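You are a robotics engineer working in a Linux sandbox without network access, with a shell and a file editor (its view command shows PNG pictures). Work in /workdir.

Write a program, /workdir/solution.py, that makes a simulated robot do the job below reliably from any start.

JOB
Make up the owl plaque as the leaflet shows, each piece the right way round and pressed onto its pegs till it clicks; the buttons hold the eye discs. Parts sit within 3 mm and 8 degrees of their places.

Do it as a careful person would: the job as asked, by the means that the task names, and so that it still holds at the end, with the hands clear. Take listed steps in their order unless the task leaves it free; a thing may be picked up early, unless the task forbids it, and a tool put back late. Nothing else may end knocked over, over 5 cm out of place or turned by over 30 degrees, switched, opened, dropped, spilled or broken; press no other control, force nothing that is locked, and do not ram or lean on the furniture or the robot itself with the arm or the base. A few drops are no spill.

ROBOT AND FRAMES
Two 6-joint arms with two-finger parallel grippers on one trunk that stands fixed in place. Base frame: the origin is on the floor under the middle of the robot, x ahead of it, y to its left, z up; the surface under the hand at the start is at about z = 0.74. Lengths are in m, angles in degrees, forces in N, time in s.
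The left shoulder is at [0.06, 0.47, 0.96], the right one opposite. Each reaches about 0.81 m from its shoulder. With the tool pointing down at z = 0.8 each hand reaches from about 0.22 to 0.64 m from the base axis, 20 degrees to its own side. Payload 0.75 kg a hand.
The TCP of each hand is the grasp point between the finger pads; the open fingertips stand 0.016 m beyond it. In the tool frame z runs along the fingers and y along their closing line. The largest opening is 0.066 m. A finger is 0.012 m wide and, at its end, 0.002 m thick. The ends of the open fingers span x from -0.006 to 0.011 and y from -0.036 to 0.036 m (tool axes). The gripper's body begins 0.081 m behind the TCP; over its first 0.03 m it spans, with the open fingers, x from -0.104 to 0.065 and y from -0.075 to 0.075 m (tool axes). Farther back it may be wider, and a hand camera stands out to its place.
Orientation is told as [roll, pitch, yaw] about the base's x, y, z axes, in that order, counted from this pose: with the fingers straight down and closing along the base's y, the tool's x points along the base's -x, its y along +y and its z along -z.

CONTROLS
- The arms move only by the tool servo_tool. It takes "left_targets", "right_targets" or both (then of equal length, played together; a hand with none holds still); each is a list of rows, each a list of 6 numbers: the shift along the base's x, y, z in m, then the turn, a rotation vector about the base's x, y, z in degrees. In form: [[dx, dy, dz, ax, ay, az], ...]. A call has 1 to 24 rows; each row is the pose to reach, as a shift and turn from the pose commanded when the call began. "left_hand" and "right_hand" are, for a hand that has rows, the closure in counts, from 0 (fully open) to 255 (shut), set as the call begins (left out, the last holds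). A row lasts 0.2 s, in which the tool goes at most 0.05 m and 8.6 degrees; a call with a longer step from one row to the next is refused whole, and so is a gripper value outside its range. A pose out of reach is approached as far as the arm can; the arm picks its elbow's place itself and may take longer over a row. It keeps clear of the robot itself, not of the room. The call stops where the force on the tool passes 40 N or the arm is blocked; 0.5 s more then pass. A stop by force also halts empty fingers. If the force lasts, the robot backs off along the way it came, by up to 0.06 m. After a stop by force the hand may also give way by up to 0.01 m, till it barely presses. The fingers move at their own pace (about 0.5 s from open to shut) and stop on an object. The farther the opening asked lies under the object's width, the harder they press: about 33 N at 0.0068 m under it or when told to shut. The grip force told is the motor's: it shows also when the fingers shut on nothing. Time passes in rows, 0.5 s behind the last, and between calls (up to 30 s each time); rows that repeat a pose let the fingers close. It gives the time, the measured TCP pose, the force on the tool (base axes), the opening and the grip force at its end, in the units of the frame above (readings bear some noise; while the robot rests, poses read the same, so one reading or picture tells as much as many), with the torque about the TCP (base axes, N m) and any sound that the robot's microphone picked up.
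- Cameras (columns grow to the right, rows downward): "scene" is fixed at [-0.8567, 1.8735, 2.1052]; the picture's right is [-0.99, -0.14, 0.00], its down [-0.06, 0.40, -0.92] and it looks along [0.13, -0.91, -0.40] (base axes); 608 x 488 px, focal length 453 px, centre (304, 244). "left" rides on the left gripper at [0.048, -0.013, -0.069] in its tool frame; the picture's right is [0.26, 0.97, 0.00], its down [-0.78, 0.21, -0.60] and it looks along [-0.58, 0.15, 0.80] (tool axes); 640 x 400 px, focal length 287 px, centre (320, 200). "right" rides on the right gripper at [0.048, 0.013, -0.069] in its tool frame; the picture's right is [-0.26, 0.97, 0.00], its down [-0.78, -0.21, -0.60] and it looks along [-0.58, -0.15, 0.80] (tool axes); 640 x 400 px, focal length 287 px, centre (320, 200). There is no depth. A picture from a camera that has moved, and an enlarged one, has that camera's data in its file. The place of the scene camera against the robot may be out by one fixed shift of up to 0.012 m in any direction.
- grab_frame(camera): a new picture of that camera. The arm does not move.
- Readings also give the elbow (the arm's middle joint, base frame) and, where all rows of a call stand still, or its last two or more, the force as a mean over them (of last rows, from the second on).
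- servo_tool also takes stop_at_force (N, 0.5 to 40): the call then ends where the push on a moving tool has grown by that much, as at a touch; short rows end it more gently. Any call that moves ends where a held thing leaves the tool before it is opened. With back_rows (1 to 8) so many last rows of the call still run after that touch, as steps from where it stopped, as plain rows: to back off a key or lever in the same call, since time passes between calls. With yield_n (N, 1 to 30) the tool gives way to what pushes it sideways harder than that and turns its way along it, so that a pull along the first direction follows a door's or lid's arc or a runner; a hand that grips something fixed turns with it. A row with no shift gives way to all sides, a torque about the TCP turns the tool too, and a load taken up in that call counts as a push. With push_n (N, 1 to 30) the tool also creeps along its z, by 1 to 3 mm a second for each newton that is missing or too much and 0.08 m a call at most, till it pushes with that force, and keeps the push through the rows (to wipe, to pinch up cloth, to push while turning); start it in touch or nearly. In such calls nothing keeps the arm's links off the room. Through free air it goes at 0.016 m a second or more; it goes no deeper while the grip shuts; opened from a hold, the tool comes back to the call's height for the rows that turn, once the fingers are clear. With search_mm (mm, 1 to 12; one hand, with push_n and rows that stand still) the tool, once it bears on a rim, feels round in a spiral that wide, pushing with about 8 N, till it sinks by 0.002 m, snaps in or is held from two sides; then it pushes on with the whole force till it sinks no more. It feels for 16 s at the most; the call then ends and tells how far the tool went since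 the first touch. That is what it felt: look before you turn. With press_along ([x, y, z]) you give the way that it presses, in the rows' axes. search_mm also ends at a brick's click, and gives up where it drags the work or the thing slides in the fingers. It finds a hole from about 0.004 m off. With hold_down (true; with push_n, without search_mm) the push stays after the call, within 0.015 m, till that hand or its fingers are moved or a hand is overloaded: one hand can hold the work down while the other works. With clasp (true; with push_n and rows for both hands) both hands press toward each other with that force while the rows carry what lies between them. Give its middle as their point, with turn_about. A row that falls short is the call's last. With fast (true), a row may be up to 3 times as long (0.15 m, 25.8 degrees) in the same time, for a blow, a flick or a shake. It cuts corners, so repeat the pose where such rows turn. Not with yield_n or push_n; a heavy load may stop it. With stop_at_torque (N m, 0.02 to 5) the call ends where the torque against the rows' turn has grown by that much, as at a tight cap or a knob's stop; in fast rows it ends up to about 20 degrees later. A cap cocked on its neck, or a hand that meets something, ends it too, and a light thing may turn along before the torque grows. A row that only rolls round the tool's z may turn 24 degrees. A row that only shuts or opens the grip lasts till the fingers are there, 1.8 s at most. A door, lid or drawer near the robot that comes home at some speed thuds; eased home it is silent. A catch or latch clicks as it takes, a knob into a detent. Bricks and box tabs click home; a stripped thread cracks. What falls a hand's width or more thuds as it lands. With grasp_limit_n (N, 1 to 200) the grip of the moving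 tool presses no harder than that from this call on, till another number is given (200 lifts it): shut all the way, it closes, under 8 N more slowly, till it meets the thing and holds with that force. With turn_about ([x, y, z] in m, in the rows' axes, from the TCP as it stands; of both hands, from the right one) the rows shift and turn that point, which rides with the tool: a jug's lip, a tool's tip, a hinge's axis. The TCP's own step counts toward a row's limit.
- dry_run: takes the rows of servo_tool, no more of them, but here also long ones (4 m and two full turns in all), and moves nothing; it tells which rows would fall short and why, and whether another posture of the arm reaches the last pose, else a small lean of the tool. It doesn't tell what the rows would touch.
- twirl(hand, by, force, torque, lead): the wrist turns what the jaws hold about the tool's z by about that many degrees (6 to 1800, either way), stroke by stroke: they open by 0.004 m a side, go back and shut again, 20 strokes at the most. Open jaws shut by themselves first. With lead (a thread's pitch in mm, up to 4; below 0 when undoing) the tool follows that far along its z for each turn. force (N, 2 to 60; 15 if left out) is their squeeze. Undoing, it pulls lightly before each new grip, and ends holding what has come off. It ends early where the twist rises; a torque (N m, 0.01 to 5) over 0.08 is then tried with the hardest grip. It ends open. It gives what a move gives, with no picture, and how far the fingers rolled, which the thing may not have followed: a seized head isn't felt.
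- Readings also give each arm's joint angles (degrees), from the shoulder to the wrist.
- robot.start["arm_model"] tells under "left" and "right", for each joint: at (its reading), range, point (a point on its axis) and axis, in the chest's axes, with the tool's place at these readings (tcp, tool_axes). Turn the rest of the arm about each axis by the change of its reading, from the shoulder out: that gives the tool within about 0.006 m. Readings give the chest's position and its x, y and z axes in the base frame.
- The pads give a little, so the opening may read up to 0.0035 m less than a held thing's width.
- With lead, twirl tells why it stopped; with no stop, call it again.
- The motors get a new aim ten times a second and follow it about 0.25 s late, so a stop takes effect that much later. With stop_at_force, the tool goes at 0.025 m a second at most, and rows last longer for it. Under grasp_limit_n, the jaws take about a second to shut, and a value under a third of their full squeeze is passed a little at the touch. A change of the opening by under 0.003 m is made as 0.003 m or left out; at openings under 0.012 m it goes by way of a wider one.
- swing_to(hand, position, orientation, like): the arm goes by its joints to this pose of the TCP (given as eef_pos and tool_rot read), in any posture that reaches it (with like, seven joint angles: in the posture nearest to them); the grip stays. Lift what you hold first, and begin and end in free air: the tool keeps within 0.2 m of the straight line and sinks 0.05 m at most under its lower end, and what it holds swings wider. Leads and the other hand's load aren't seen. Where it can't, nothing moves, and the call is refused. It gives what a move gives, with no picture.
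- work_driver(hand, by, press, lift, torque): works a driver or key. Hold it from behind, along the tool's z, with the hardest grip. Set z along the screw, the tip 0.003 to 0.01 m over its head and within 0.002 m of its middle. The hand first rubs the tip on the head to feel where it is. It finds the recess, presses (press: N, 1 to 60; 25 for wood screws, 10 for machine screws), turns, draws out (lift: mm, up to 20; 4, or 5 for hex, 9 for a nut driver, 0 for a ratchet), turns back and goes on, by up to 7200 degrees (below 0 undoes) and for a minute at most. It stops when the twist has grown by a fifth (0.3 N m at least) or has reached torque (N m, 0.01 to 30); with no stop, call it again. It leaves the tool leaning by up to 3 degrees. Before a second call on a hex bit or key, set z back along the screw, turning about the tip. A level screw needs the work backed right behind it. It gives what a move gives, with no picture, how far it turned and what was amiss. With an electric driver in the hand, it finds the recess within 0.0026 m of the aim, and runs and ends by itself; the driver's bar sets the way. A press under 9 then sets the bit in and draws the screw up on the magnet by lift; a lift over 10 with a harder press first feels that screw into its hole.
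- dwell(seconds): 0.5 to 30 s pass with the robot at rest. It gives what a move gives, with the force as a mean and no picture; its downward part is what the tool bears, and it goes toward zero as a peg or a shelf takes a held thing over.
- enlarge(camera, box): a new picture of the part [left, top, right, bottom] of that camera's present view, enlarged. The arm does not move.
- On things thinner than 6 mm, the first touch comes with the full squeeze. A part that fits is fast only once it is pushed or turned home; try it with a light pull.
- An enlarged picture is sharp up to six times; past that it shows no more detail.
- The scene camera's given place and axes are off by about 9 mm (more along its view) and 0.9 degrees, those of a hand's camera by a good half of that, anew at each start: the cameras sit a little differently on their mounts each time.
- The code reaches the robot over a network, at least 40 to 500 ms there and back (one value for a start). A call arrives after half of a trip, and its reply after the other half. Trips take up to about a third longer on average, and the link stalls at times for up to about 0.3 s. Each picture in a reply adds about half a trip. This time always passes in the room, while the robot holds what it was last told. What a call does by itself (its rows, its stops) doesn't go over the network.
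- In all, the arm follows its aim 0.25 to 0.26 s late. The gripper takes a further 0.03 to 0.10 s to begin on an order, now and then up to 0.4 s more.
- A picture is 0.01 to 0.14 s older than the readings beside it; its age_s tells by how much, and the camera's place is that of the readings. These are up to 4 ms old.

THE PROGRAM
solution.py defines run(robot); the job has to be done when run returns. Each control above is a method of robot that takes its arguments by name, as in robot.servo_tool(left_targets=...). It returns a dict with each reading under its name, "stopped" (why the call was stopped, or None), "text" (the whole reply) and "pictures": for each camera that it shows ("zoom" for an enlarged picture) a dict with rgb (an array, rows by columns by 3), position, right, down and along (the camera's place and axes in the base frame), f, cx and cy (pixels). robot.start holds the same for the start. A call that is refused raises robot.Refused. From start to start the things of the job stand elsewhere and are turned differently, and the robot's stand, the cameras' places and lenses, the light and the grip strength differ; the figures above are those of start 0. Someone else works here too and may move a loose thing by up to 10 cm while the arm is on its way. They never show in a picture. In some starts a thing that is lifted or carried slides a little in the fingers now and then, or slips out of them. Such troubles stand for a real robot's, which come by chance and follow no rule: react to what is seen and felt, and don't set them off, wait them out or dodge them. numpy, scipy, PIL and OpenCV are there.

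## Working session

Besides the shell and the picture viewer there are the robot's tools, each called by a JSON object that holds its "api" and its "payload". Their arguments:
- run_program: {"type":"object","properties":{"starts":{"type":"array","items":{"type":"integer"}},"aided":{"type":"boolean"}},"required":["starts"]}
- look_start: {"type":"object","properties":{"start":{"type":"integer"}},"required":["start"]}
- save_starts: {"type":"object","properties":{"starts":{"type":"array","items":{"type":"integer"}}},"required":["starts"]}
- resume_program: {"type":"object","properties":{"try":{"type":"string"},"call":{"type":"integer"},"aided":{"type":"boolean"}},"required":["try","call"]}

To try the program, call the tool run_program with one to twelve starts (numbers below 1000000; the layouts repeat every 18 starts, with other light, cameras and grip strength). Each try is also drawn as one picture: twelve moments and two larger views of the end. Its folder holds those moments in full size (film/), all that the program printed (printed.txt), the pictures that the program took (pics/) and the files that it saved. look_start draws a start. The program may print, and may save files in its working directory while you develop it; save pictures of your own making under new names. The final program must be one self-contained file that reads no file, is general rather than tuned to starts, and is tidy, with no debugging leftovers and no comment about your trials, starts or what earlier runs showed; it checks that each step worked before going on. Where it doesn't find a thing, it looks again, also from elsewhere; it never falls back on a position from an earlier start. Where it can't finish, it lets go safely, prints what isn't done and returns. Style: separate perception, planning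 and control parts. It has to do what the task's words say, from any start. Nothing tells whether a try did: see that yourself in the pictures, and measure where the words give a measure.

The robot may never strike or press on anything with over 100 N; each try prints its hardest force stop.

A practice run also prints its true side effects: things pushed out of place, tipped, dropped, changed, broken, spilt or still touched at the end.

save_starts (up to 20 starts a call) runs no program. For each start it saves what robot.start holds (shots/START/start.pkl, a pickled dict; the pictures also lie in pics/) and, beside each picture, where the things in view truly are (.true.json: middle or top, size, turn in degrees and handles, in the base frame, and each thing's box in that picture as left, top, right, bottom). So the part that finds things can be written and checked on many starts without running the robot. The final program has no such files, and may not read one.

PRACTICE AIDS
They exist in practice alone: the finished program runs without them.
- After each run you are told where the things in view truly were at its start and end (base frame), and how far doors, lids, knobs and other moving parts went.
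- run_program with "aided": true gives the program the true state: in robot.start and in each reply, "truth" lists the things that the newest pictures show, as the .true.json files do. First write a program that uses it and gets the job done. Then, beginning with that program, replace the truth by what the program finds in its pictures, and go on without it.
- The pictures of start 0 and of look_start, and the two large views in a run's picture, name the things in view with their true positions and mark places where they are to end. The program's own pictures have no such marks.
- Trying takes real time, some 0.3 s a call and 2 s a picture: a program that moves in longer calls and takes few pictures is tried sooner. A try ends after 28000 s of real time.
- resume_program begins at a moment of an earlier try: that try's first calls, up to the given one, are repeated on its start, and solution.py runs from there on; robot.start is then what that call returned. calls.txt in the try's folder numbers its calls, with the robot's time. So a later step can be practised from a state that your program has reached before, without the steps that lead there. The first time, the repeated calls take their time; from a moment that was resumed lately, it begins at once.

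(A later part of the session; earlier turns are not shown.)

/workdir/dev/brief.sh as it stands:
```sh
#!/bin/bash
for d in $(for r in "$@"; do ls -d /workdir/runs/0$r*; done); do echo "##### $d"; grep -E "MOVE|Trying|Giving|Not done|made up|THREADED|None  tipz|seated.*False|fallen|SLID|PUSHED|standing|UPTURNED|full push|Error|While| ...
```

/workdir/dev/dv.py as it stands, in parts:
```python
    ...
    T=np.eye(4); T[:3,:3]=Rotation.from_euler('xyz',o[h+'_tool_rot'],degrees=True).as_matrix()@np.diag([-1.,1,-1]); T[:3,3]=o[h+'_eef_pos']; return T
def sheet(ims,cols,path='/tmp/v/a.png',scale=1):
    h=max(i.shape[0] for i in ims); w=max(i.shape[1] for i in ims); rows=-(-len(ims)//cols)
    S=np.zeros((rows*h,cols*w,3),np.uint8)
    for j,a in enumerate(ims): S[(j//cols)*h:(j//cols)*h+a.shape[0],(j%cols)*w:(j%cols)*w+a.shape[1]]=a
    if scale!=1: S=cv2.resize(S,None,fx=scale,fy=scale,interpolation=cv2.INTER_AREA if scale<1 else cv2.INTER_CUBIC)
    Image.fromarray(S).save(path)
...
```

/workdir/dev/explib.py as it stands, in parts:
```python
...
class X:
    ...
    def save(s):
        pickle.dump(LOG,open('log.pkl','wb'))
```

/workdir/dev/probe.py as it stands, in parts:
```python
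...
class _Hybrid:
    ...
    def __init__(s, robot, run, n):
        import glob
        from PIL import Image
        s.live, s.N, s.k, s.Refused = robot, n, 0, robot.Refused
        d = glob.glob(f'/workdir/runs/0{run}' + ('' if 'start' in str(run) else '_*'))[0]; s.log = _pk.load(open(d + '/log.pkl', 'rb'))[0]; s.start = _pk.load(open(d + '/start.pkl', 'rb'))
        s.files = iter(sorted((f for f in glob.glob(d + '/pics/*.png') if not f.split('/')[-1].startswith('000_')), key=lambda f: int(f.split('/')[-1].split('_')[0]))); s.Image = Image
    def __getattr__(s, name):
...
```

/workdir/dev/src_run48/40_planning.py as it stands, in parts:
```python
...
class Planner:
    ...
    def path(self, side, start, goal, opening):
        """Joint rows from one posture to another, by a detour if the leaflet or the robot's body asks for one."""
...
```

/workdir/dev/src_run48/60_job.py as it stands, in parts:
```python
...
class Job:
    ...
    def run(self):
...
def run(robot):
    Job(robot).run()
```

{"api": "run_program", "payload": {"starts": [132,133,134,135,136,137,138,139,140,141,142,143]}}

```text
start 132: the program ran to its end; ended at 874 s after 716 calls; force stops 0; side effects: none; picture: runs/049_start132/film.png
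truly, at the start (base frame, m): owl back board middle [0.495, -0.121, 0.753], turned -82.0 degrees; eye disc middle [0.603, 0.197, 0.745], turned -33.0 degrees; eye disc middle [0.515, -0.314, 0.745], turned -113.0 degrees; owl perch middle [0.379, -0.294, 0.745], turned 131.0 degrees; owl belly middle [0.477, 0.185, 0.745], turned 9.0 degrees; owl beak middle [0.415, 0.055, 0.745], turned -64.0 degrees; owl wing middle [0.349, 0.175, 0.745], turned 10.0 degrees; owl wing middle [0.407, -0.404, 0.745], turned -134.0 degrees; eye button middle [0.584, -0.317, 0.745], turned -118.0 degrees; eye button middle [0.607, -0.419, 0.745], turned 151.0 degrees; bead box middle [0.288, 0.385, 0.749], turned -82.0 degrees
truly, at the end (base frame, m): owl back board middle [0.519, -0.095, 0.753], turned -84.0 degrees; eye disc middle [0.571, -0.058, 0.754], turned -34.0 degrees; eye disc middle [0.577, -0.12, 0.754], turned 131.0 degrees; owl perch middle [0.421, -0.105, 0.755], turned -84.0 degrees; owl belly middle [0.481, -0.099, 0.755], turned -84.0 degrees; owl beak middle [0.537, -0.093, 0.755], turned -84.0 degrees; owl wing middle [0.484, -0.047, 0.755], turned -84.0 degrees; owl wing middle [0.494, -0.149, 0.755], turned -84.0 degrees; eye button middle [0.577, -0.12, 0.765], turned -59.0 degrees; eye button middle [0.57, -0.059, 0.765], turned 103.0 degrees; pink mailer right inner wall middle [0.316, 0.476, 0.741], turned to 0.0 degrees (shut 90.0, open 0.0); bead box middle [0.288, 0.385, 0.749], turned -82.0 degrees; pink mailer right wall top middle [0.316, 0.51, 0.741], turned to 0.0 degrees (shut 90.0, open 0.0); pink mailer right outer wall middle [0.316, 0.545, 0.741], turned to -0.0 degrees (shut 90.0, open 0.0); pink mailer right front ear middle [0.226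, 0.554, 0.741], turned to -0.0 degrees (shut 90.0, open 0.0); ribbon reel middle [0.438, 0.435, 0.749], turned -110.0 degrees
truly, parts that move: pink mailer right inner wall turns from 90 (shut) to 0 (open) degrees: 0 at the start, 0 to 0 on the way, 0 at the end; pink mailer right wall top turns from 90 (shut) to 0 (open) degrees: 0 at the start, 0 to 0 on the way, 0 at the end; pink mailer right outer wall turns from 90 (shut) to 0 (open) degrees: -0 at the start, -0 to -0 on the way, -0 at the end; pink mailer right front ear turns from 90 (shut) to 0 (open) degrees: -0 at the start, -0 to -0 on the way, -0 at the end; pink mailer right back ear turns from 90 (shut) to 0 (open) degrees: 0 at the start, 0 to 0 on the way, 0 at the end; pink mailer right lid wing turns from 90 (shut) to 0 (open) degrees: 0 at the start, 0 to 0 on the way, 0 at the end
The owl plaque is made up.

start 133: the program ran to its end; ended at 752 s after 573 calls; force stops 0; side effects: none; picture: runs/049_start133/film.png
truly, at the start (base frame, m): owl back board middle [0.375, -0.07, 0.753], turned -86.0 degrees; eye disc middle [0.582, 0.22, 0.745], turned 133.0 degrees; eye disc middle [0.422, -0.252, 0.745], turned 5.0 degrees; owl perch middle [0.272, -0.339, 0.745], turned 124.0 degrees; owl belly middle [0.376, 0.085, 0.745], turned -24.0 degrees; owl beak middle [0.498, 0.081, 0.745], turned 158.0 degrees; owl wing middle [0.405, 0.177, 0.745], turned 96.0 degrees; owl wing middle [0.433, -0.318, 0.745], turned 104.0 degrees; eye button middle [0.36, -0.295, 0.745], turned -95.0 degrees; eye button middle [0.479, -0.242, 0.745], turned -85.0 degrees; owl leaflet middle [0.653, -0.098, 0.873], turned -93.0 degrees
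truly, at the end (base frame, m): owl back board middle [0.387, -0.061, 0.753], turned -84.0 degrees; eye disc middle [0.438, -0.025, 0.754], turned 118.0 degrees; eye disc middle [0.444, -0.087, 0.754], turned -9.0 degrees; owl perch middle [0.289, -0.071, 0.755], turned -84.0 degrees; owl belly middle [0.348, -0.065, 0.755], turned -84.0 degrees; owl beak middle [0.405, -0.059, 0.755], turned -85.0 degrees; owl wing middle [0.351, -0.013, 0.755], turned -84.0 degrees; owl wing middle [0.362, -0.115, 0.755], turned -84.0 degrees; eye button middle [0.438, -0.024, 0.765], turned 91.0 degrees; eye button middle [0.444, -0.086, 0.765], turned -59.0 degrees; bead box middle [0.238, 0.435, 0.749], turned -82.0 degrees; pink mailer right inner wall middle [0.265, 0.526, 0.741], turned to 0.0 degrees (shut 90.0, open 0.0); ribbon reel middle [0.388, 0.485, 0.749], turned -110.0 degrees; pink mailer right wall top middle [0.265, 0.56, 0.741], turned to 0.0 degrees (shut 90.0, open 0.0); pink mailer right outer wall middle [0.265, 0.595, 0.741], turned to -0.0 degrees (shut 90.0, open 0.0); pink mailer right back ear middle [0.354, 0.604, 0.741], turned to 0.0 degrees (shut 90.0, open 0.0)
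truly, parts that move: pink mailer right inner wall turns from 90 (shut) to 0 (open) degrees: 0 at the start, 0 to 0 on the way, 0 at the end; pink mailer right wall top turns from 90 (shut) to 0 (open) degrees: 0 at the start, 0 to 0 on the way, 0 at the end; pink mailer right outer wall turns from 90 (shut) to 0 (open) degrees: -0 at the start, -0 to -0 on the way, -0 at the end; pink mailer right back ear turns from 90 (shut) to 0 (open) degrees: 0 at the start, 0 to 0 on the way, 0 at the end; pink mailer right lid wing turns from 90 (shut) to 0 (open) degrees: 0 at the start, 0 to 0 on the way, 0 at the end; pink mailer right front ear turns from 90 (shut) to 0 (open) degrees: -0 at the start, -0 to -0 on the way, -0 at the end
Trying again: the wing does not go onto its pegs.
The owl plaque is made up.

start 134: the program ran to its end; ended at 707 s after 464 calls; force stops 0; side effects: none; picture: runs/049_start134/film.png
truly, at the start (base frame, m): owl back board middle [0.446, -0.03, 0.753], turned -90.0 degrees; eye disc middle [0.464, -0.165, 0.745], turned -123.0 degrees; eye disc middle [0.493, -0.353, 0.745], turned 168.0 degrees; owl perch middle [0.344, -0.245, 0.745], turned -51.0 degrees; owl belly middle [0.358, 0.123, 0.745], turned -49.0 degrees; owl beak middle [0.382, 0.248, 0.745], turned -25.0 degrees; owl wing middle [0.474, 0.195, 0.745], turned 21.0 degrees; owl wing middle [0.421, -0.375, 0.745], turned -7.0 degrees; eye button middle [0.372, -0.146, 0.745], turned -70.0 degrees; eye button middle [0.444, -0.271, 0.745], turned -12.0 degrees; owl leaflet middle [0.703, -0.086, 0.873], turned -97.0 degrees
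truly, at the end (base frame, m): owl back board middle [0.449, -0.037, 0.753], turned -91.0 degrees; eye disc middle [0.504, -0.006, 0.754], turned 3.0 degrees; eye disc middle [0.504, -0.068, 0.754], turned 8.0 degrees; owl perch middle [0.351, -0.036, 0.755], turned -91.0 degrees; owl belly middle [0.411, -0.037, 0.755], turned -91.0 degrees; owl beak middle [0.468, -0.037, 0.755], turned -91.0 degrees; owl wing middle [0.42, 0.014, 0.755], turned -91.0 degrees; owl wing middle [0.418, -0.088, 0.755], turned -91.0 degrees; eye button middle [0.504, -0.069, 0.765], turned 95.0 degrees; bead box middle [0.288, 0.485, 0.749], turned -82.0 degrees; pink mailer right inner wall middle [0.316, 0.576, 0.741], turned to 0.0 degrees (shut 90.0, open 0.0); ribbon reel middle [0.438, 0.535, 0.749], turned -110.0 degrees; pink mailer right outer wall middle [0.316, 0.645, 0.741], turned to -0.0 degrees (shut 90.0, open 0.0); pink mailer right front ear middle [0.226, 0.654, 0.741], turned to -0.0 degrees (shut 90.0, open 0.0); pink mailer right back ear middle [0.405, 0.654, 0.741], turned to 0.0 degrees (shut 90.0, open 0.0); owl leaflet middle [0.703, -0.086, 0.873], turned -97.0 degrees
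truly, parts that move: pink mailer right inner wall turns from 90 (shut) to 0 (open) degrees: 0 at the start, 0 to 0 on the way, 0 at the end; pink mailer right wall top turns from 90 (shut) to 0 (open) degrees: 0 at the start, 0 to 0 on the way, 0 at the end; pink mailer right outer wall turns from 90 (shut) to 0 (open) degrees: -0 at the start, -0 to -0 on the way, -0 at the end; pink mailer right front ear turns from 90 (shut) to 0 (open) degrees: -0 at the start, -0 to -0 on the way, -0 at the end; pink mailer right back ear turns from 90 (shut) to 0 (open) degrees: 0 at the start, 0 to 0 on the way, 0 at the end; pink mailer right lid wing turns from 90 (shut) to 0 (open) degrees: 0 at the start, 0 to 0 on the way, 0 at the end; pink mailer front wall turns from 90 (shut) to 0 (open) degrees: 0 at the start, 0 to 0 on the way, 0 at the end
Trying again: the beak is not seen where it was.
The owl plaque is made up.

start 135: the program ran to its end; ended at 851 s after 498 calls; force stops 0; side effects: none; picture: runs/049_start135/film.png
truly, at the start (base frame, m): owl back board middle [0.339, -0.002, 0.753], turned -100.0 degrees; eye disc middle [0.446, 0.148, 0.745], turned 40.0 degrees; eye disc middle [0.321, -0.2, 0.745], turned 151.0 degrees; owl perch middle [0.279, -0.312, 0.745], turned -163.0 degrees; owl belly middle [0.326, 0.211, 0.745], turned 97.0 degrees; owl beak middle [0.39, 0.307, 0.745], turned 162.0 degrees; owl wing middle [0.458, 0.215, 0.745], turned 90.0 degrees; owl wing middle [0.518, -0.246, 0.745], turned 98.0 degrees; eye button middle [0.498, 0.022, 0.745], turned -17.0 degrees; eye button middle [0.539, -0.171, 0.745], turned -142.0 degrees; owl leaflet middle [0.626, 0.118, 0.873], turned -90.0 degrees
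truly, at the end (base frame, m): owl back board middle [0.375, -0.004, 0.753], turned -100.0 degrees; eye disc middle [0.435, 0.017, 0.754], turned -51.0 degrees; eye disc middle [0.424, -0.044, 0.754], turned 21.0 degrees; owl perch middle [0.278, 0.012, 0.755], turned -99.0 degrees; owl belly middle [0.337, 0.002, 0.755], turned -100.0 degrees; owl beak middle [0.393, -0.007, 0.755], turned -99.0 degrees; owl wing middle [0.354, 0.051, 0.755], turned -100.0 degrees; owl wing middle [0.337, -0.049, 0.755], turned -100.0 degrees; eye button middle [0.434, 0.017, 0.765], turned -8.0 degrees; eye button middle [0.424, -0.044, 0.765], turned -112.0 degrees; ribbon reel middle [0.338, 0.585, 0.749], turned -110.0 degrees; bead box middle [0.188, 0.535, 0.749], turned -82.0 degrees; pink mailer right inner wall middle [0.215, 0.626, 0.741], turned to 0.0 degrees (shut 90.0, open 0.0); owl leaflet middle [0.626, 0.118, 0.873], turned -90.0 degrees
truly, parts that move: pink mailer right inner wall turns from 90 (shut) to 0 (open) degrees: 0 at the start, 0 to 0 on the way, 0 at the end; pink mailer right lid wing turns from 90 (shut) to 0 (open) degrees: 0 at the start, 0 to 0 on the way, 0 at the end
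The owl plaque is made up.

start 136: the program ran to its end; ended at 682 s after 546 calls; force stops 0; side effects: none; picture: runs/049_start136/film.png
truly, at the start (base frame, m): owl back board middle [0.396, -0.13, 0.753], turned -90.0 degrees; eye disc middle [0.453, 0.073, 0.745], turned -121.0 degrees; eye disc middle [0.288, -0.436, 0.745], turned -31.0 degrees; owl perch middle [0.479, -0.372, 0.745], turned -171.0 degrees; owl belly middle [0.263, 0.058, 0.745], turned 32.0 degrees; owl wing middle [0.586, 0.149, 0.745], turned 143.0 degrees; owl wing middle [0.29, -0.267, 0.745], turned 110.0 degrees; eye button middle [0.393, -0.26, 0.745], turned 82.0 degrees; eye button middle [0.471, -0.251, 0.745], turned 61.0 degrees; owl leaflet middle [0.682, -0.13, 0.873], turned -90.0 degrees
truly, at the end (base frame, m): owl back board middle [0.403, -0.118, 0.753], turned -90.0 degrees; eye disc middle [0.458, -0.149, 0.754], turned 168.0 degrees; eye disc middle [0.458, -0.086, 0.754], turned -105.0 degrees; owl perch middle [0.305, -0.119, 0.755], turned -90.0 degrees; owl belly middle [0.365, -0.118, 0.755], turned -90.0 degrees; owl beak middle [0.421, -0.118, 0.755], turned -90.0 degrees; owl wing middle [0.373, -0.169, 0.755], turned -90.0 degrees; owl wing middle [0.372, -0.067, 0.755], turned -90.0 degrees; eye button middle [0.458, -0.087, 0.765], turned 22.0 degrees; eye button middle [0.458, -0.149, 0.765], turned 81.0 degrees; pink mailer right inner wall middle [0.266, 0.476, 0.741], turned to 0.0 degrees (shut 90.0, open 0.0); ribbon reel middle [0.388, 0.435, 0.749], turned -110.0 degrees; pink mailer right outer wall middle [0.266, 0.545, 0.741], turned to -0.0 degrees (shut 90.0, open 0.0); pink mailer right back ear middle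 [0.355, 0.554, 0.741], turned to 0.0 degrees (shut 90.0, open 0.0); pink mailer right lid wing middle [0.446, 0.565, 0.741], turned to 0.0 degrees (shut 90.0, open 0.0); pink mailer middle [0.266, 0.67, 0.741], turned -90.0 degrees
truly, parts that move: pink mailer right inner wall turns from 90 (shut) to 0 (open) degrees: 0 at the start, 0 to 0 on the way, 0 at the end; pink mailer right wall top turns from 90 (shut) to 0 (open) degrees: 0 at the start, 0 to 0 on the way, 0 at the end; pink mailer right outer wall turns from 90 (shut) to 0 (open) degrees: -0 at the start, -0 to -0 on the way, -0 at the end; pink mailer right back ear turns from 90 (shut) to 0 (open) degrees: 0 at the start, 0 to 0 on the way, 0 at the end; pink mailer right lid wing turns from 90 (shut) to 0 (open) degrees: 0 at the start, 0 to 0 on the way, 0 at the end; pink mailer right front ear turns from 90 (shut) to 0 (open) degrees: -0 at the start, -0 to -0 on the way, -0 at the end; pink mailer back wall turns from 90 (shut) to 0 (open) degrees: -0 at the start, -0 to -0 on the way, -0 at the end; pink mailer lid turns from 90 (shut) to 0 (open) degrees: -0 at the start, -0 to -0 on the way, -0 at the end
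Trying again: the left arm was stopped: stopped in row 5 (left hand): the held thing left the tool; the commanded pose is now the measured one.
The owl plaque is made up.

start 137: the program ran to its end; ended at 654 s after 491 calls; force stops 0; side effects: none; picture: runs/049_start137/film.png
truly, at the start (base frame, m): owl back board middle [0.41, -0.027, 0.753], turned 105.0 degrees; eye disc middle [0.581, -0.229, 0.745], turned 80.0 degrees; eye disc middle [0.326, -0.25, 0.745], turned -157.0 degrees; owl perch middle [0.382, -0.376, 0.745], turned 50.0 degrees; owl belly middle [0.484, 0.208, 0.745], turned 84.0 degrees; owl beak middle [0.397, 0.23, 0.745], turned 127.0 degrees; owl wing middle [0.566, 0.145, 0.745], turned 13.0 degrees; owl wing middle [0.486, -0.288, 0.745], turned -159.0 degrees; eye button middle [0.585, -0.091, 0.745], turned -30.0 degrees; eye button middle [0.411, -0.259, 0.745], turned -84.0 degrees
truly, at the end (base frame, m): owl back board middle [0.418, -0.024, 0.753], turned 104.0 degrees; eye disc middle [0.359, -0.006, 0.754], turned 93.0 degrees; eye disc middle [0.373, -0.066, 0.754], turned -144.0 degrees; owl perch middle [0.514, 0.0, 0.755], turned 104.0 degrees; owl belly middle [0.456, -0.015, 0.755], turned 104.0 degrees; owl wing middle [0.436, 0.033, 0.755], turned 104.0 degrees; owl wing middle [0.46, -0.066, 0.755], turned 103.0 degrees; eye button middle [0.358, -0.006, 0.765], turned -56.0 degrees; eye button middle [0.373, -0.067, 0.765], turned -70.0 degrees; bead box middle [0.288, 0.435, 0.749], turned -82.0 degrees; pink mailer right inner wall middle [0.316, 0.526, 0.741], turned to 0.0 degrees (shut 90.0, open 0.0); pink mailer right wall top middle [0.316, 0.56, 0.741], turned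 to 0.0 degrees (shut 90.0, open 0.0); ribbon reel middle [0.438, 0.485, 0.749], turned -110.0 degrees; pink mailer right outer wall middle [0.316, 0.595, 0.741], turned to -0.0 degrees (shut 90.0, open 0.0); pink mailer right front ear middle [0.226, 0.604, 0.741], turned to -0.0 degrees (shut 90.0, open 0.0); pink mailer right back ear middle [0.405, 0.604, 0.741], turned to 0.0 degrees (shut 90.0, open 0.0)
truly, parts that move: pink mailer right inner wall turns from 90 (shut) to 0 (open) degrees: 0 at the start, 0 to 0 on the way, 0 at the end; pink mailer right wall top turns from 90 (shut) to 0 (open) degrees: 0 at the start, 0 to 0 on the way, 0 at the end; pink mailer right outer wall turns from 90 (shut) to 0 (open) degrees: -0 at the start, -0 to -0 on the way, -0 at the end; pink mailer right front ear turns from 90 (shut) to 0 (open) degrees: -0 at the start, -0 to -0 on the way, -0 at the end; pink mailer right back ear turns from 90 (shut) to 0 (open) degrees: 0 at the start, 0 to 0 on the way, 0 at the end; pink mailer right lid wing turns from 90 (shut) to 0 (open) degrees: 0 at the start, 0 to 0 on the way, 0 at the end; pink mailer back wall turns from 90 (shut) to 0 (open) degrees: -0 at the start, -0 to -0 on the way, -0 at the end; pink mailer front wall turns from 90 (shut) to 0 (open) degrees: 0 at the start, 0 to 0 on the way, 0 at the end
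The owl plaque is made up.

start 138: the program ran to its end; ended at 611 s after 470 calls; force stops 0; side effects: none; picture: runs/049_start138/film.png
truly, at the start (base frame, m): owl back board middle [0.361, -0.095, 0.753], turned -81.0 degrees; eye disc middle [0.452, 0.059, 0.745], turned 95.0 degrees; eye disc middle [0.45, -0.242, 0.745], turned -56.0 degrees; owl perch middle [0.28, -0.373, 0.745], turned 72.0 degrees; owl belly middle [0.349, 0.12, 0.745], turned 129.0 degrees; owl beak middle [0.508, 0.045, 0.745], turned 12.0 degrees; owl wing middle [0.484, 0.199, 0.745], turned -33.0 degrees; owl wing middle [0.492, -0.357, 0.745], turned -148.0 degrees; eye button middle [0.371, -0.358, 0.745], turned -14.0 degrees; eye button middle [0.528, -0.079, 0.745], turned 15.0 degrees; owl leaflet middle [0.668, -0.077, 0.873], turned -91.0 degrees
truly, at the end (base frame, m): owl back board middle [0.364, -0.095, 0.753], turned -81.0 degrees; eye disc middle [0.413, -0.056, 0.754], turned 125.0 degrees; eye disc middle [0.423, -0.117, 0.754], turned -68.0 degrees; owl perch middle [0.267, -0.11, 0.755], turned 99.0 degrees; owl belly middle [0.326, -0.101, 0.755], turned -81.0 degrees; owl beak middle [0.382, -0.092, 0.755], turned -81.0 degrees; owl wing middle [0.326, -0.049, 0.755], turned -81.0 degrees; owl wing middle [0.342, -0.15, 0.755], turned -81.0 degrees; eye button middle [0.423, -0.117, 0.765], turned 14.0 degrees; eye button middle [0.413, -0.056, 0.765], turned -17.0 degrees; bead box middle [0.238, 0.435, 0.749], turned -82.0 degrees; pink mailer right inner wall middle [0.265, 0.526, 0.741], turned to 0.0 degrees (shut 90.0, open 0.0); ribbon reel middle [0.388, 0.485, 0.749], turned -110.0 degrees; pink mailer right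 wall top middle [0.265, 0.56, 0.741], turned to 0.0 degrees (shut 90.0, open 0.0); pink mailer right outer wall middle [0.265, 0.595, 0.741], turned to -0.0 degrees (shut 90.0, open 0.0); pink mailer right back ear middle [0.354, 0.604, 0.741], turned to 0.0 degrees (shut 90.0, open 0.0)
truly, parts that move: pink mailer right inner wall turns from 90 (shut) to 0 (open) degrees: 0 at the start, 0 to 0 on the way, 0 at the end; pink mailer right wall top turns from 90 (shut) to 0 (open) degrees: 0 at the start, 0 to 0 on the way, 0 at the end; pink mailer right outer wall turns from 90 (shut) to 0 (open) degrees: -0 at the start, -0 to -0 on the way, -0 at the end; pink mailer right back ear turns from 90 (shut) to 0 (open) degrees: 0 at the start, 0 to 0 on the way, 0 at the end; pink mailer right front ear turns from 90 (shut) to 0 (open) degrees: -0 at the start, -0 to -0 on the way, -0 at the end; pink mailer right lid wing turns from 90 (shut) to 0 (open) degrees: 0 at the start, 0 to 0 on the way, 0 at the end
The owl plaque is made up.

start 139: the program ran to its end; ended at 622 s after 549 calls; force stops 0; side effects: none; picture: runs/049_start139/film.png
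truly, at the start (base frame, m): owl back board middle [0.383, -0.112, 0.753], turned 111.0 degrees; eye disc middle [0.442, 0.044, 0.745], turned -113.0 degrees; eye disc middle [0.377, -0.364, 0.745], turned 154.0 degrees; owl perch middle [0.303, -0.41, 0.745], turned 73.0 degrees; owl belly middle [0.27, 0.075, 0.745], turned -61.0 degrees; owl beak middle [0.299, 0.158, 0.745], turned -36.0 degrees; owl wing middle [0.42, 0.136, 0.745], turned -124.0 degrees; owl wing middle [0.469, -0.325, 0.745], turned 8.0 degrees; eye button middle [0.381, -0.451, 0.745], turned -56.0 degrees; owl leaflet middle [0.632, -0.13, 0.873], turned -90.0 degrees
truly, at the end (base frame, m): owl back board middle [0.395, -0.1, 0.753], turned 110.0 degrees; eye disc middle [0.332, -0.09, 0.754], turned 167.0 degrees; eye disc middle [0.354, -0.147, 0.754], turned 170.0 degrees; owl perch middle [0.487, -0.066, 0.755], turned -70.0 degrees; owl belly middle [0.431, -0.086, 0.755], turned 110.0 degrees; owl beak middle [0.377, -0.106, 0.755], turned 114.0 degrees; owl wing middle [0.441, -0.137, 0.755], turned 110.0 degrees; owl wing middle [0.405, -0.041, 0.755], turned 110.0 degrees; eye button middle [0.333, -0.089, 0.765], turned 2.0 degrees; eye button middle [0.354, -0.147, 0.765], turned 33.0 degrees; ribbon reel middle [0.338, 0.435, 0.749], turned -110.0 degrees; pink mailer right back ear middle [0.305, 0.554, 0.741], turned to 0.0 degrees (shut 90.0, open 0.0); pink mailer right outer wall middle [0.216, 0.545, 0.741], turned to -0.0 degrees (shut 90.0, open 0.0); pink mailer right lid wing middle [0.396, 0.565, 0.741], turned to 0.0 degrees (shut 90.0, open 0.0); owl leaflet middle [0.632, -0.13, 0.873], turned -90.0 degrees; pink mailer back wall middle [0.306, 0.67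, 0.741], turned to -0.0 degrees (shut 90.0, open 0.0)
truly, parts that move: pink mailer right back ear turns from 90 (shut) to 0 (open) degrees: 0 at the start, 0 to 0 on the way, 0 at the end; pink mailer right outer wall turns from 90 (shut) to 0 (open) degrees: -0 at the start, -0 to -0 on the way, -0 at the end; pink mailer right lid wing turns from 90 (shut) to 0 (open) degrees: 0 at the start, 0 to 0 on the way, 0 at the end; pink mailer back wall turns from 90 (shut) to 0 (open) degrees: -0 at the start, -0 to -0 on the way, -0 at the end; pink mailer lid turns from 90 (shut) to 0 (open) degrees: -0 at the start, -0 to -0 on the way, -0 at the end; pink mailer right inner wall turns from 90 (shut) to 0 (open) degrees: 0 at the start, 0 to 0 on the way, 0 at the end; pink mailer right wall top turns from 90 (shut) to 0 (open) degrees: 0 at the start, 0 to 0 on the way, 0 at the end; pink mailer tuck flap turns from 90 (shut) to 0 (open) degrees: -0 at the start, -0 to -0 on the way, -0 at the end
Trying again: the belly does not go onto its pegs.
The owl plaque is made up.

start 140: the program ran to its end; ended at 744 s after 570 calls; force stops 0; side effects: none; picture: runs/049_start140/film.png
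truly, at the start (base frame, m): owl back board middle [0.416, 0.055, 0.753], turned -86.0 degrees; eye disc middle [0.354, 0.331, 0.745], turned 165.0 degrees; eye disc middle [0.337, -0.251, 0.745], turned -29.0 degrees; owl perch middle [0.409, -0.124, 0.745], turned 83.0 degrees; owl belly middle [0.595, 0.348, 0.745], turned 154.0 degrees; owl beak middle [0.396, 0.245, 0.745], turned 152.0 degrees; owl wing middle [0.472, 0.211, 0.745], turned 14.0 degrees; owl wing middle [0.661, -0.226, 0.745], turned 73.0 degrees; eye button middle [0.491, -0.138, 0.745], turned -112.0 degrees; eye button middle [0.481, -0.207, 0.745], turned -6.0 degrees; owl leaflet middle [0.682, 0.07, 0.873], turned -90.0 degrees
truly, at the end (base frame, m): owl back board middle [0.427, 0.059, 0.753], turned -85.0 degrees; eye disc middle [0.479, 0.094, 0.754], turned -11.0 degrees; eye disc middle [0.484, 0.033, 0.754], turned 175.0 degrees; owl perch middle [0.329, 0.051, 0.755], turned -85.0 degrees; owl belly middle [0.389, 0.056, 0.755], turned -85.0 degrees; owl beak middle [0.445, 0.061, 0.755], turned -85.0 degrees; owl wing middle [0.401, 0.006, 0.755], turned -85.0 degrees; owl wing middle [0.393, 0.108, 0.755], turned -85.0 degrees; eye button middle [0.479, 0.094, 0.765], turned 40.0 degrees; bead box middle [0.238, 0.585, 0.749], turned -82.0 degrees; ribbon reel middle [0.388, 0.635, 0.749], turned -110.0 degrees; pink mailer right inner wall middle [0.266, 0.676, 0.741], turned to 0.0 degrees (shut 90.0, open 0.0); pink mailer right wall top middle [0.266, 0.71, 0.741], turned to 0.0 degrees (shut 90.0, open 0.0); pink mailer right outer wall middle [0.266, 0.745, 0.741], turned to -0.0 degrees (shut 90.0, open 0.0); pink mailer right back ear middle [0.355, 0.754,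 0.741], turned to 0.0 degrees (shut 90.0, open 0.0); pink mailer right front ear middle [0.176, 0.754, 0.741], turned to -0.0 degrees (shut 90.0, open 0.0)
truly, parts that move: pink mailer right inner wall turns from 90 (shut) to 0 (open) degrees: 0 at the start, 0 to 0 on the way, 0 at the end; pink mailer right wall top turns from 90 (shut) to 0 (open) degrees: 0 at the start, 0 to 0 on the way, 0 at the end; pink mailer right outer wall turns from 90 (shut) to 0 (open) degrees: -0 at the start, -0 to -0 on the way, -0 at the end; pink mailer right back ear turns from 90 (shut) to 0 (open) degrees: 0 at the start, 0 to 0 on the way, 0 at the end; pink mailer right front ear turns from 90 (shut) to 0 (open) degrees: -0 at the start, -0 to -0 on the way, -0 at the end; pink mailer right lid wing turns from 90 (shut) to 0 (open) degrees: 0 at the start, 0 to 0 on the way, 0 at the end
Trying again: the perch does not go onto its pegs.
The owl plaque is made up.

start 141: the program ran to its end; ended at 819 s after 593 calls; force stops 0; side effects: none; picture: runs/049_start141/film.png
truly, at the start (base frame, m): owl back board middle [0.303, -0.156, 0.753], turned -82.0 degrees; eye disc middle [0.295, 0.139, 0.745], turned 108.0 degrees; eye disc middle [0.372, -0.326, 0.745], turned -37.0 degrees; owl belly middle [0.404, 0.023, 0.745], turned -168.0 degrees; owl beak middle [0.563, 0.084, 0.745], turned 93.0 degrees; owl wing middle [0.285, 0.041, 0.745], turned -79.0 degrees; owl wing middle [0.388, -0.459, 0.745], turned 89.0 degrees; eye button middle [0.375, -0.394, 0.745], turned -40.0 degrees; owl leaflet middle [0.61, -0.19, 0.873], turned -86.0 degrees
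truly, at the end (base frame, m): owl back board middle [0.315, -0.133, 0.753], turned -83.0 degrees; eye disc middle [0.365, -0.095, 0.754], turned 135.0 degrees; eye disc middle [0.374, -0.156, 0.754], turned -28.0 degrees; owl perch middle [0.217, -0.146, 0.755], turned -83.0 degrees; owl belly middle [0.277, -0.138, 0.755], turned -82.0 degrees; owl beak middle [0.333, -0.131, 0.755], turned -81.0 degrees; owl wing middle [0.278, -0.086, 0.755], turned -83.0 degrees; owl wing middle [0.292, -0.187, 0.755], turned -83.0 degrees; eye button middle [0.365, -0.095, 0.765], turned -13.0 degrees; eye button middle [0.373, -0.157, 0.765], turned 58.0 degrees; ribbon reel middle [0.338, 0.435, 0.749], turned -110.0 degrees; pink mailer right back ear middle [0.305, 0.554, 0.741], turned to 0.0 degrees (shut 90.0, open 0.0); pink mailer right outer wall middle [0.216, 0.545, 0.741], turned to -0.0 degrees (shut 90.0, open 0.0); pink mailer right lid wing middle [0.396, 0.565, 0.741], turned to 0.0 degrees (shut 90.0, open 0.0); owl leaflet middle [0.61, -0.19, 0.873], turned -86.0 degrees; pink mailer back wall middle [0.306, 0.67, 0.741], turned to -0.0 degrees (shut 90.0, open 0.0)
truly, parts that move: pink mailer right back ear turns from 90 (shut) to 0 (open) degrees: 0 at the start, 0 to 0 on the way, 0 at the end; pink mailer right outer wall turns from 90 (shut) to 0 (open) degrees: -0 at the start, -0 to -0 on the way, -0 at the end; pink mailer right lid wing turns from 90 (shut) to 0 (open) degrees: 0 at the start, 0 to 0 on the way, 0 at the end; pink mailer back wall turns from 90 (shut) to 0 (open) degrees: -0 at the start, -0 to -0 on the way, -0 at the end; pink mailer lid turns from 90 (shut) to 0 (open) degrees: -0 at the start, -0 to -0 on the way, -0 at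 the end; pink mailer right inner wall turns from 90 (shut) to 0 (open) degrees: 0 at the start, 0 to 0 on the way, 0 at the end; pink mailer right wall top turns from 90 (shut) to 0 (open) degrees: 0 at the start, 0 to 0 on the way, 0 at the end; pink mailer front wall turns from 90 (shut) to 0 (open) degrees: 0 at the start, 0 to 0 on the way, 0 at the end
Trying again: neither arm can take the perch to its place.
The owl plaque is made up.

start 142: the program ran to its end; ended at 714 s after 575 calls; force stops 0; side effects: none; picture: runs/049_start142/film.png
truly, at the start (base frame, m): owl back board middle [0.38, -0.067, 0.753], turned 93.0 degrees; eye disc middle [0.269, 0.239, 0.745], turned 151.0 degrees; eye disc middle [0.352, -0.203, 0.745], turned 99.0 degrees; owl perch middle [0.222, -0.37, 0.745], turned -73.0 degrees; owl belly middle [0.312, 0.103, 0.745], turned -177.0 degrees; owl beak middle [0.397, 0.137, 0.745], turned 97.0 degrees; owl wing middle [0.477, 0.195, 0.745], turned -125.0 degrees; owl wing middle [0.36, -0.404, 0.745], turned 140.0 degrees; eye button middle [0.562, -0.393, 0.745], turned -127.0 degrees; eye button middle [0.471, -0.237, 0.745], turned 114.0 degrees; owl leaflet middle [0.629, -0.101, 0.873], turned -90.0 degrees
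truly, at the end (base frame, m): owl back board middle [0.394, -0.061, 0.753], turned 94.0 degrees; eye disc middle [0.337, -0.034, 0.754], turned -26.0 degrees; eye disc middle [0.341, -0.095, 0.754], turned 123.0 degrees; owl perch middle [0.492, -0.054, 0.755], turned -86.0 degrees; owl belly middle [0.432, -0.058, 0.755], turned 94.0 degrees; owl beak middle [0.375, -0.062, 0.755], turned 93.0 degrees; owl wing middle [0.42, -0.008, 0.755], turned 94.0 degrees; owl wing middle [0.427, -0.11, 0.755], turned 94.0 degrees; eye button middle [0.337, -0.034, 0.765], turned 177.0 degrees; eye button middle [0.341, -0.096, 0.765], turned 140.0 degrees; ribbon reel middle [0.338, 0.485, 0.749], turned -110.0 degrees; pink mailer right inner wall middle [0.215, 0.526, 0.741], turned to 0.0 degrees (shut 90.0, open 0.0); pink mailer right wall top middle [0.215, 0.56, 0.741], turned to 0.0 degrees (shut 90.0, open 0.0); pink mailer right back ear middle [0.304, 0.604, 0.741], turned to 0.0 degrees (shut 90.0, open 0.0); pink mailer right outer wall middle [0.215, 0.595, 0.741], turned to -0.0 degrees (shut 90.0, open 0.0); pink mailer right lid wing middle [0.395, 0.615, 0.741], turned to 0.0 degrees (shut 90.0, open 0.0)
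truly, parts that move: pink mailer right inner wall turns from 90 (shut) to 0 (open) degrees: 0 at the start, 0 to 0 on the way, 0 at the end; pink mailer right wall top turns from 90 (shut) to 0 (open) degrees: 0 at the start, 0 to 0 on the way, 0 at the end; pink mailer right back ear turns from 90 (shut) to 0 (open) degrees: 0 at the start, 0 to 0 on the way, 0 at the end; pink mailer right outer wall turns from 90 (shut) to 0 (open) degrees: -0 at the start, -0 to -0 on the way, -0 at the end; pink mailer right lid wing turns from 90 (shut) to 0 (open) degrees: 0 at the start, 0 to 0 on the way, 0 at the end
Trying again: the perch is not seen at its place.
Trying again: the belly does not go onto its pegs.
The owl plaque is made up.

start 143: the program ran to its end; ended at 881 s after 594 calls; force stops 0; side effects: none; picture: runs/049_start143/film.png
truly, at the start (base frame, m): owl back board middle [0.356, 0.044, 0.753], turned -105.0 degrees; eye disc middle [0.505, -0.315, 0.745], turned 58.0 degrees; owl perch middle [0.423, -0.113, 0.745], turned -14.0 degrees; owl belly middle [0.344, 0.245, 0.745], turned -31.0 degrees; owl beak middle [0.43, 0.311, 0.745], turned -149.0 degrees; owl wing middle [0.531, 0.323, 0.745], turned 124.0 degrees; owl wing middle [0.225, -0.168, 0.745], turned -53.0 degrees; eye button middle [0.259, -0.305, 0.745], turned -14.0 degrees; owl leaflet middle [0.617, -0.034, 0.873], turned -91.0 degrees
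truly, at the end (base frame, m): owl back board middle [0.364, 0.04, 0.753], turned -106.0 degrees; eye disc middle [0.425, 0.055, 0.754], turned 8.0 degrees; eye disc middle [0.408, -0.005, 0.754], turned 101.0 degrees; owl perch middle [0.27, 0.067, 0.755], turned 74.0 degrees; owl belly middle [0.327, 0.051, 0.755], turned -106.0 degrees; owl beak middle [0.382, 0.035, 0.755], turned -106.0 degrees; owl wing middle [0.349, 0.097, 0.755], turned -107.0 degrees; owl wing middle [0.321, -0.001, 0.755], turned -106.0 degrees; eye button middle [0.408, -0.005, 0.765], turned -156.0 degrees; eye button middle [0.425, 0.055, 0.765], turned 142.0 degrees; ribbon reel middle [0.338, 0.585, 0.749], turned -110.0 degrees; pink mailer right inner wall middle [0.216, 0.626, 0.741], turned to 0.0 degrees (shut 90.0, open 0.0); pink mailer right wall top middle [0.216, 0.66, 0.741], turned to 0.0 degrees (shut 90.0, open 0.0); owl leaflet middle [0.617, -0.034, 0.873], turned -91.0 degrees; pink mailer right back ear middle [0.305, 0.704, 0.741], turned to 0.0 degrees (shut 90.0, open 0.0); pink mailer right outer wall middle [0.216, 0.695, 0.741], turned to -0.0 degrees (shut 90.0, open 0.0)
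truly, parts that move: pink mailer right inner wall turns from 90 (shut) to 0 (open) degrees: 0 at the start, 0 to 0 on the way, 0 at the end; pink mailer right wall top turns from 90 (shut) to 0 (open) degrees: 0 at the start, 0 to 0 on the way, 0 at the end; pink mailer right back ear turns from 90 (shut) to 0 (open) degrees: 0 at the start, 0 to 0 on the way, 0 at the end; pink mailer right outer wall turns from 90 (shut) to 0 (open) degrees: -0 at the start, -0 to -0 on the way, -0 at the end; pink mailer right lid wing turns from 90 (shut) to 0 (open) degrees: 0 at the start, 0 to 0 on the way, 0 at the end; pink mailer right front ear turns from 90 (shut) to 0 (open) degrees: -0 at the start, -0 to -0 on the way, -0 at the end; pink mailer back wall turns from 90 (shut) to 0 (open) degrees: -0 at the start, -0 to -0 on the way, -0 at the end; pink mailer lid turns from 90 (shut) to 0 (open) degrees: -0 at the start, -0 to -0 on the way, -0 at the end
Trying again: the beak does not go onto its pegs.
Trying again: the eye button is not seen at its place.
The owl plaque is made up.
```

```bash
cd /workdir; dev/brief.sh 49_start141 49_start142 49_start143 | cut -c1-150; cat > dev/last.py <<'E'
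# usage: last.py k run... : sheet of the k-th last picture of each run
import sys,glob,os,numpy as np,cv2
from PIL import Image
k=int(sys.argv[1]); ims=[]
for r in sys.argv[2:]:
    for d in sorted(glob.glob(f'/workdir/runs/0{r}*')):
        fs=sorted(glob.glob(d+'/pics/*.png'),key=lambda f:int(os.path.basename(f).split('_')[0]))
        im=np.array(Image.open(fs[-k]).convert('RGB')); im=(255*(im/255)**.8).astype(np.uint8)[:320,80:560].copy()
        cv2.putText(im,d.split('_')[-1],(5,20),0,.7,(255,255,0),2); ims.append(im)
while len(ims)%3: ims.append(ims[0]*0)
Image.fromarray(np.vstack([np.hstack(ims[i:i+3]) for i in range(0,len(ims),3)])).save('/tmp/v/a.png')
E
python dev/last.py 5 49_start134 49_start137 49_start140 48_start122 48_start127 48_start126 45_start108 45_start113 45_start109
```

```text
##### /workdir/runs/049_start141
[52] SLID BOARD 0.06 -0.028579626271131864
Trying again: neither arm can take the perch to its place.
[110] SLID BOARD 0.08857962627113188 0.05800416267781172
[110] === MOVE perch right tilt 0 rock 9.0 cost 2.47  clock None
xx[153] THREADED perch bias [-0.06 -0.02  0.25 -0.13  0.04 -0.1 ]
(snap)[192] SLID BOARD -0.05800416267781172 0.0019155281995097417
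[192] === MOVE belly right tilt 16 rock 0.0 cost 1.34  clock None
[214] THREADED belly bias [-0.32  0.2   0.11 -0.13  0.24 -0.18]
(snap)[227] === MOVE beak left tilt 24 rock 0.0 cost 4.57 LAY DOWN (0.2900 -0.0100 0.7400 yaw 60.0 tilt 0.0) clock 379.1
[249] === MOVE beak right tilt 0 rock 0.0 cost 0.00  clock 419.6
[277] THREADED beak bias [ 0.92  0.29  1.32  0.16 -0.29  0.05]
(snap)[291] === MOVE wing right tilt 0 rock 0.0 cost 0.12  clock 469.8
xxxxx[361] THREADED wing bias [ 0.65  1.85  0.78  0.26 -0.2   0.15]
(snap)[377] === MOVE wing right tilt -8 rock 0.0 cost 0.40  clock 555.9
[401] THREADED wing bias [ 0.66 -0.71  0.52 -0.21 -0.06  0.16]
(snap)[418] === MOVE eye disc right tilt 0 rock 0.0 cost 0.00  clock 602.1
x[457] THREADED eye disc bias [ 1.05  1.03  0.25  0.19 -0.24  0.02]
[460] === MOVE eye disc left tilt 0 rock 0.0 cost 2.02 LAY DOWN (0.2600 -0.0100 0.7400 yaw -30.0 tilt 0.0) clock None
[478] === MOVE eye disc right tilt 0 rock 0.0 cost 0.00  clock 674.7
[508] THREADED eye disc bias [-0.28  0.21  0.38 -0.03 -0.05  0.03]
[511] === MOVE eye button right tilt 0 rock 0.0 cost 0.01  clock None
[533] THREADED eye button bias [ 0.81  0.97  0.38  0.02  0.01 -0.07]
(snap)[546] === MOVE eye button right tilt 8 rock 0.0 cost 0.17  clock 753.6
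[567] THREADED eye button bias [ 0.9   0.69  1.23  0.12 -0.26 -0.02]
(snap)[590] seated perch False
The owl plaque is made up.
##### /workdir/runs/049_start142
[32] === MOVE perch right tilt -8 rock 9.0 cost 5.07  clock None
xxx[95] THREADED perch bias [ 1.2  -0.37  0.76 -0.09 -0.02 -0.05]
[98] board False (0.3891 -0.0631 0.7400 yaw -176.4 tilt 0.0)  tipz 46.3
Trying again: the perch is not seen at its place.
[107] fallen [('eye disc', '(0.2642 0.2404 0.7400 yaw -0.0 tilt 0.0)'), ('belly', '(0.3087 0.1033 0.7400 yaw -87.7 tilt 0.0)'), ('beak', '(0.3934 0.13
[107] === MOVE perch right tilt 16 rock 0.0 cost -97.76 PRESS (-0.0900 0.0000 0.0090 yaw -90.0 tilt 0.0) clock None
(snap)[123] === MOVE belly right tilt 24 rock 0.0 cost 1.97  clock 190.7
xxxxxxxTrying again: the belly does not go onto its pegs.
[226] === MOVE belly right tilt 8 rock 0.0 cost 0.28  clock 292.5
x[260] THREADED belly bias [-1.09 -1.16  1.56 -0.31  0.12 -0.18]
(snap)[275] === MOVE beak left tilt 16 rock 0.0 cost 1.79  clock 342.9
xx[323] THREADED beak bias [ 0.23  1.33  2.94  0.36  0.04 -0.12]
(snap)[338] === MOVE wing right tilt 0 rock 0.0 cost 0.06  clock 411.2
[361] THREADED wing bias [-1.03 -0.59  0.85 -0.2   0.27 -0.07]
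(snap)[375] === MOVE wing left tilt 8 rock 0.0 cost 2.87  clock 460.3
[398] THREADED wing bias [ 0.23  0.31  0.8  -0.19 -0.11  0.15]
(snap)[413] === MOVE eye disc right tilt 0 rock 0.0 cost 0.00  clock 508.4
[444] THREADED eye disc bias [-0.38 -1.7   0.76 -0.32  0.22 -0.01]
[447] === MOVE eye disc left tilt 8 rock 0.0 cost 0.39  clock None
[477] THREADED eye disc bias [-0.75  2.52  1.08  0.62  0.15 -0.1 ]
[480] === MOVE eye button right tilt 0 rock 0.0 cost 0.00  clock None
[503] THREADED eye button bias [-0.78 -1.4   0.99 -0.31  0.21  0.11]
(snap)[514] === MOVE eye button right tilt 0 rock 0.0 cost 0.15  clock 632.7
x[548] THREADED eye button bias [-0.26 -1.08  0.87 -0.12  0.1  -0.04]
(snap)[571] seated eye disc False
[571] seated eye disc False
[571] seated eye button False
[571] seated eye button False
The owl plaque is made up.
##### /workdir/runs/049_start143
[32] === MOVE perch right tilt -8 rock 0.0 cost 2.13  clock None
[57] THREADED perch bias [ 0.31  1.9   0.76  0.48 -0.   -0.07]
(snap)[76] === MOVE belly left tilt 0 rock 0.0 cost 0.06  clock 148.2
x[109] THREADED belly bias [ 0.12  0.12  1.14  0.01 -0.01 -0.01]
(snap)[123] === MOVE beak left tilt 0 rock 0.0 cost 0.10  clock 211.3
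xxxxxx[208] held True [-1.13  0.4  -0.09  2.4   4.42 -0.47] slid
xTrying again: the beak does not go onto its pegs.
[228] === MOVE beak left tilt 0 rock 0.0 cost 0.17  clock 329.7
x[264] THREADED beak bias [ 0.74 -0.27  2.33 -0.22  0.    0.1 ]
(snap)[279] === MOVE wing left tilt 0 rock 0.0 cost 0.10  clock 390.9
[301] THREADED wing bias [ 1.64  0.35  0.7  -0.08 -0.34 -0.15]
(snap)[315] === MOVE wing right tilt 16 rock 0.0 cost 0.97  clock 443.4
x[348] THREADED wing bias [ 0.4   0.67  0.81  0.13 -0.01  0.05]
(snap)[363] === MOVE eye disc left tilt -8 rock 0.0 cost 0.34  clock 506.9
x[405] THREADED eye disc bias [ 0.29  0.07  0.64 -0.   -0.03 -0.08]
[408] === MOVE eye disc right tilt -8 rock 0.0 cost 0.46  clock None
[437] THREADED eye disc bias [ 0.2   0.09  0.58  0.04 -0.03 -0.14]
[468] === MOVE eye button right tilt 8 rock 0.0 cost 0.40  clock None
[481] held True [ 0.12  0.04 -3.1   0.16  7.46  0.  ] slid
x[499] THREADED eye button bias [ 1.03  1.27  2.85  0.39 -0.19 -0.04]
(snap)[513] === MOVE eye button left tilt -24 rock 0.0 cost 3.29  clock 737.3
x[547] THREADED eye button bias [ 1.17 -1.3   2.41 -0.27 -0.21  0.02]
[550] seated eye button False
Trying again: the eye button is not seen at its place.
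[564] fallen [('eye button', '(0.4284 0.0490 0.7612 yaw -15.9 tilt 5.8)')]
[564] === MOVE eye button left tilt -8 rock 0.0 cost -99.75 PRESS (0.0630 0.0310 0.0190 yaw -40.0 tilt 0.0) clock None
(snap)[588] seated perch False
The owl plaque is made up.
```

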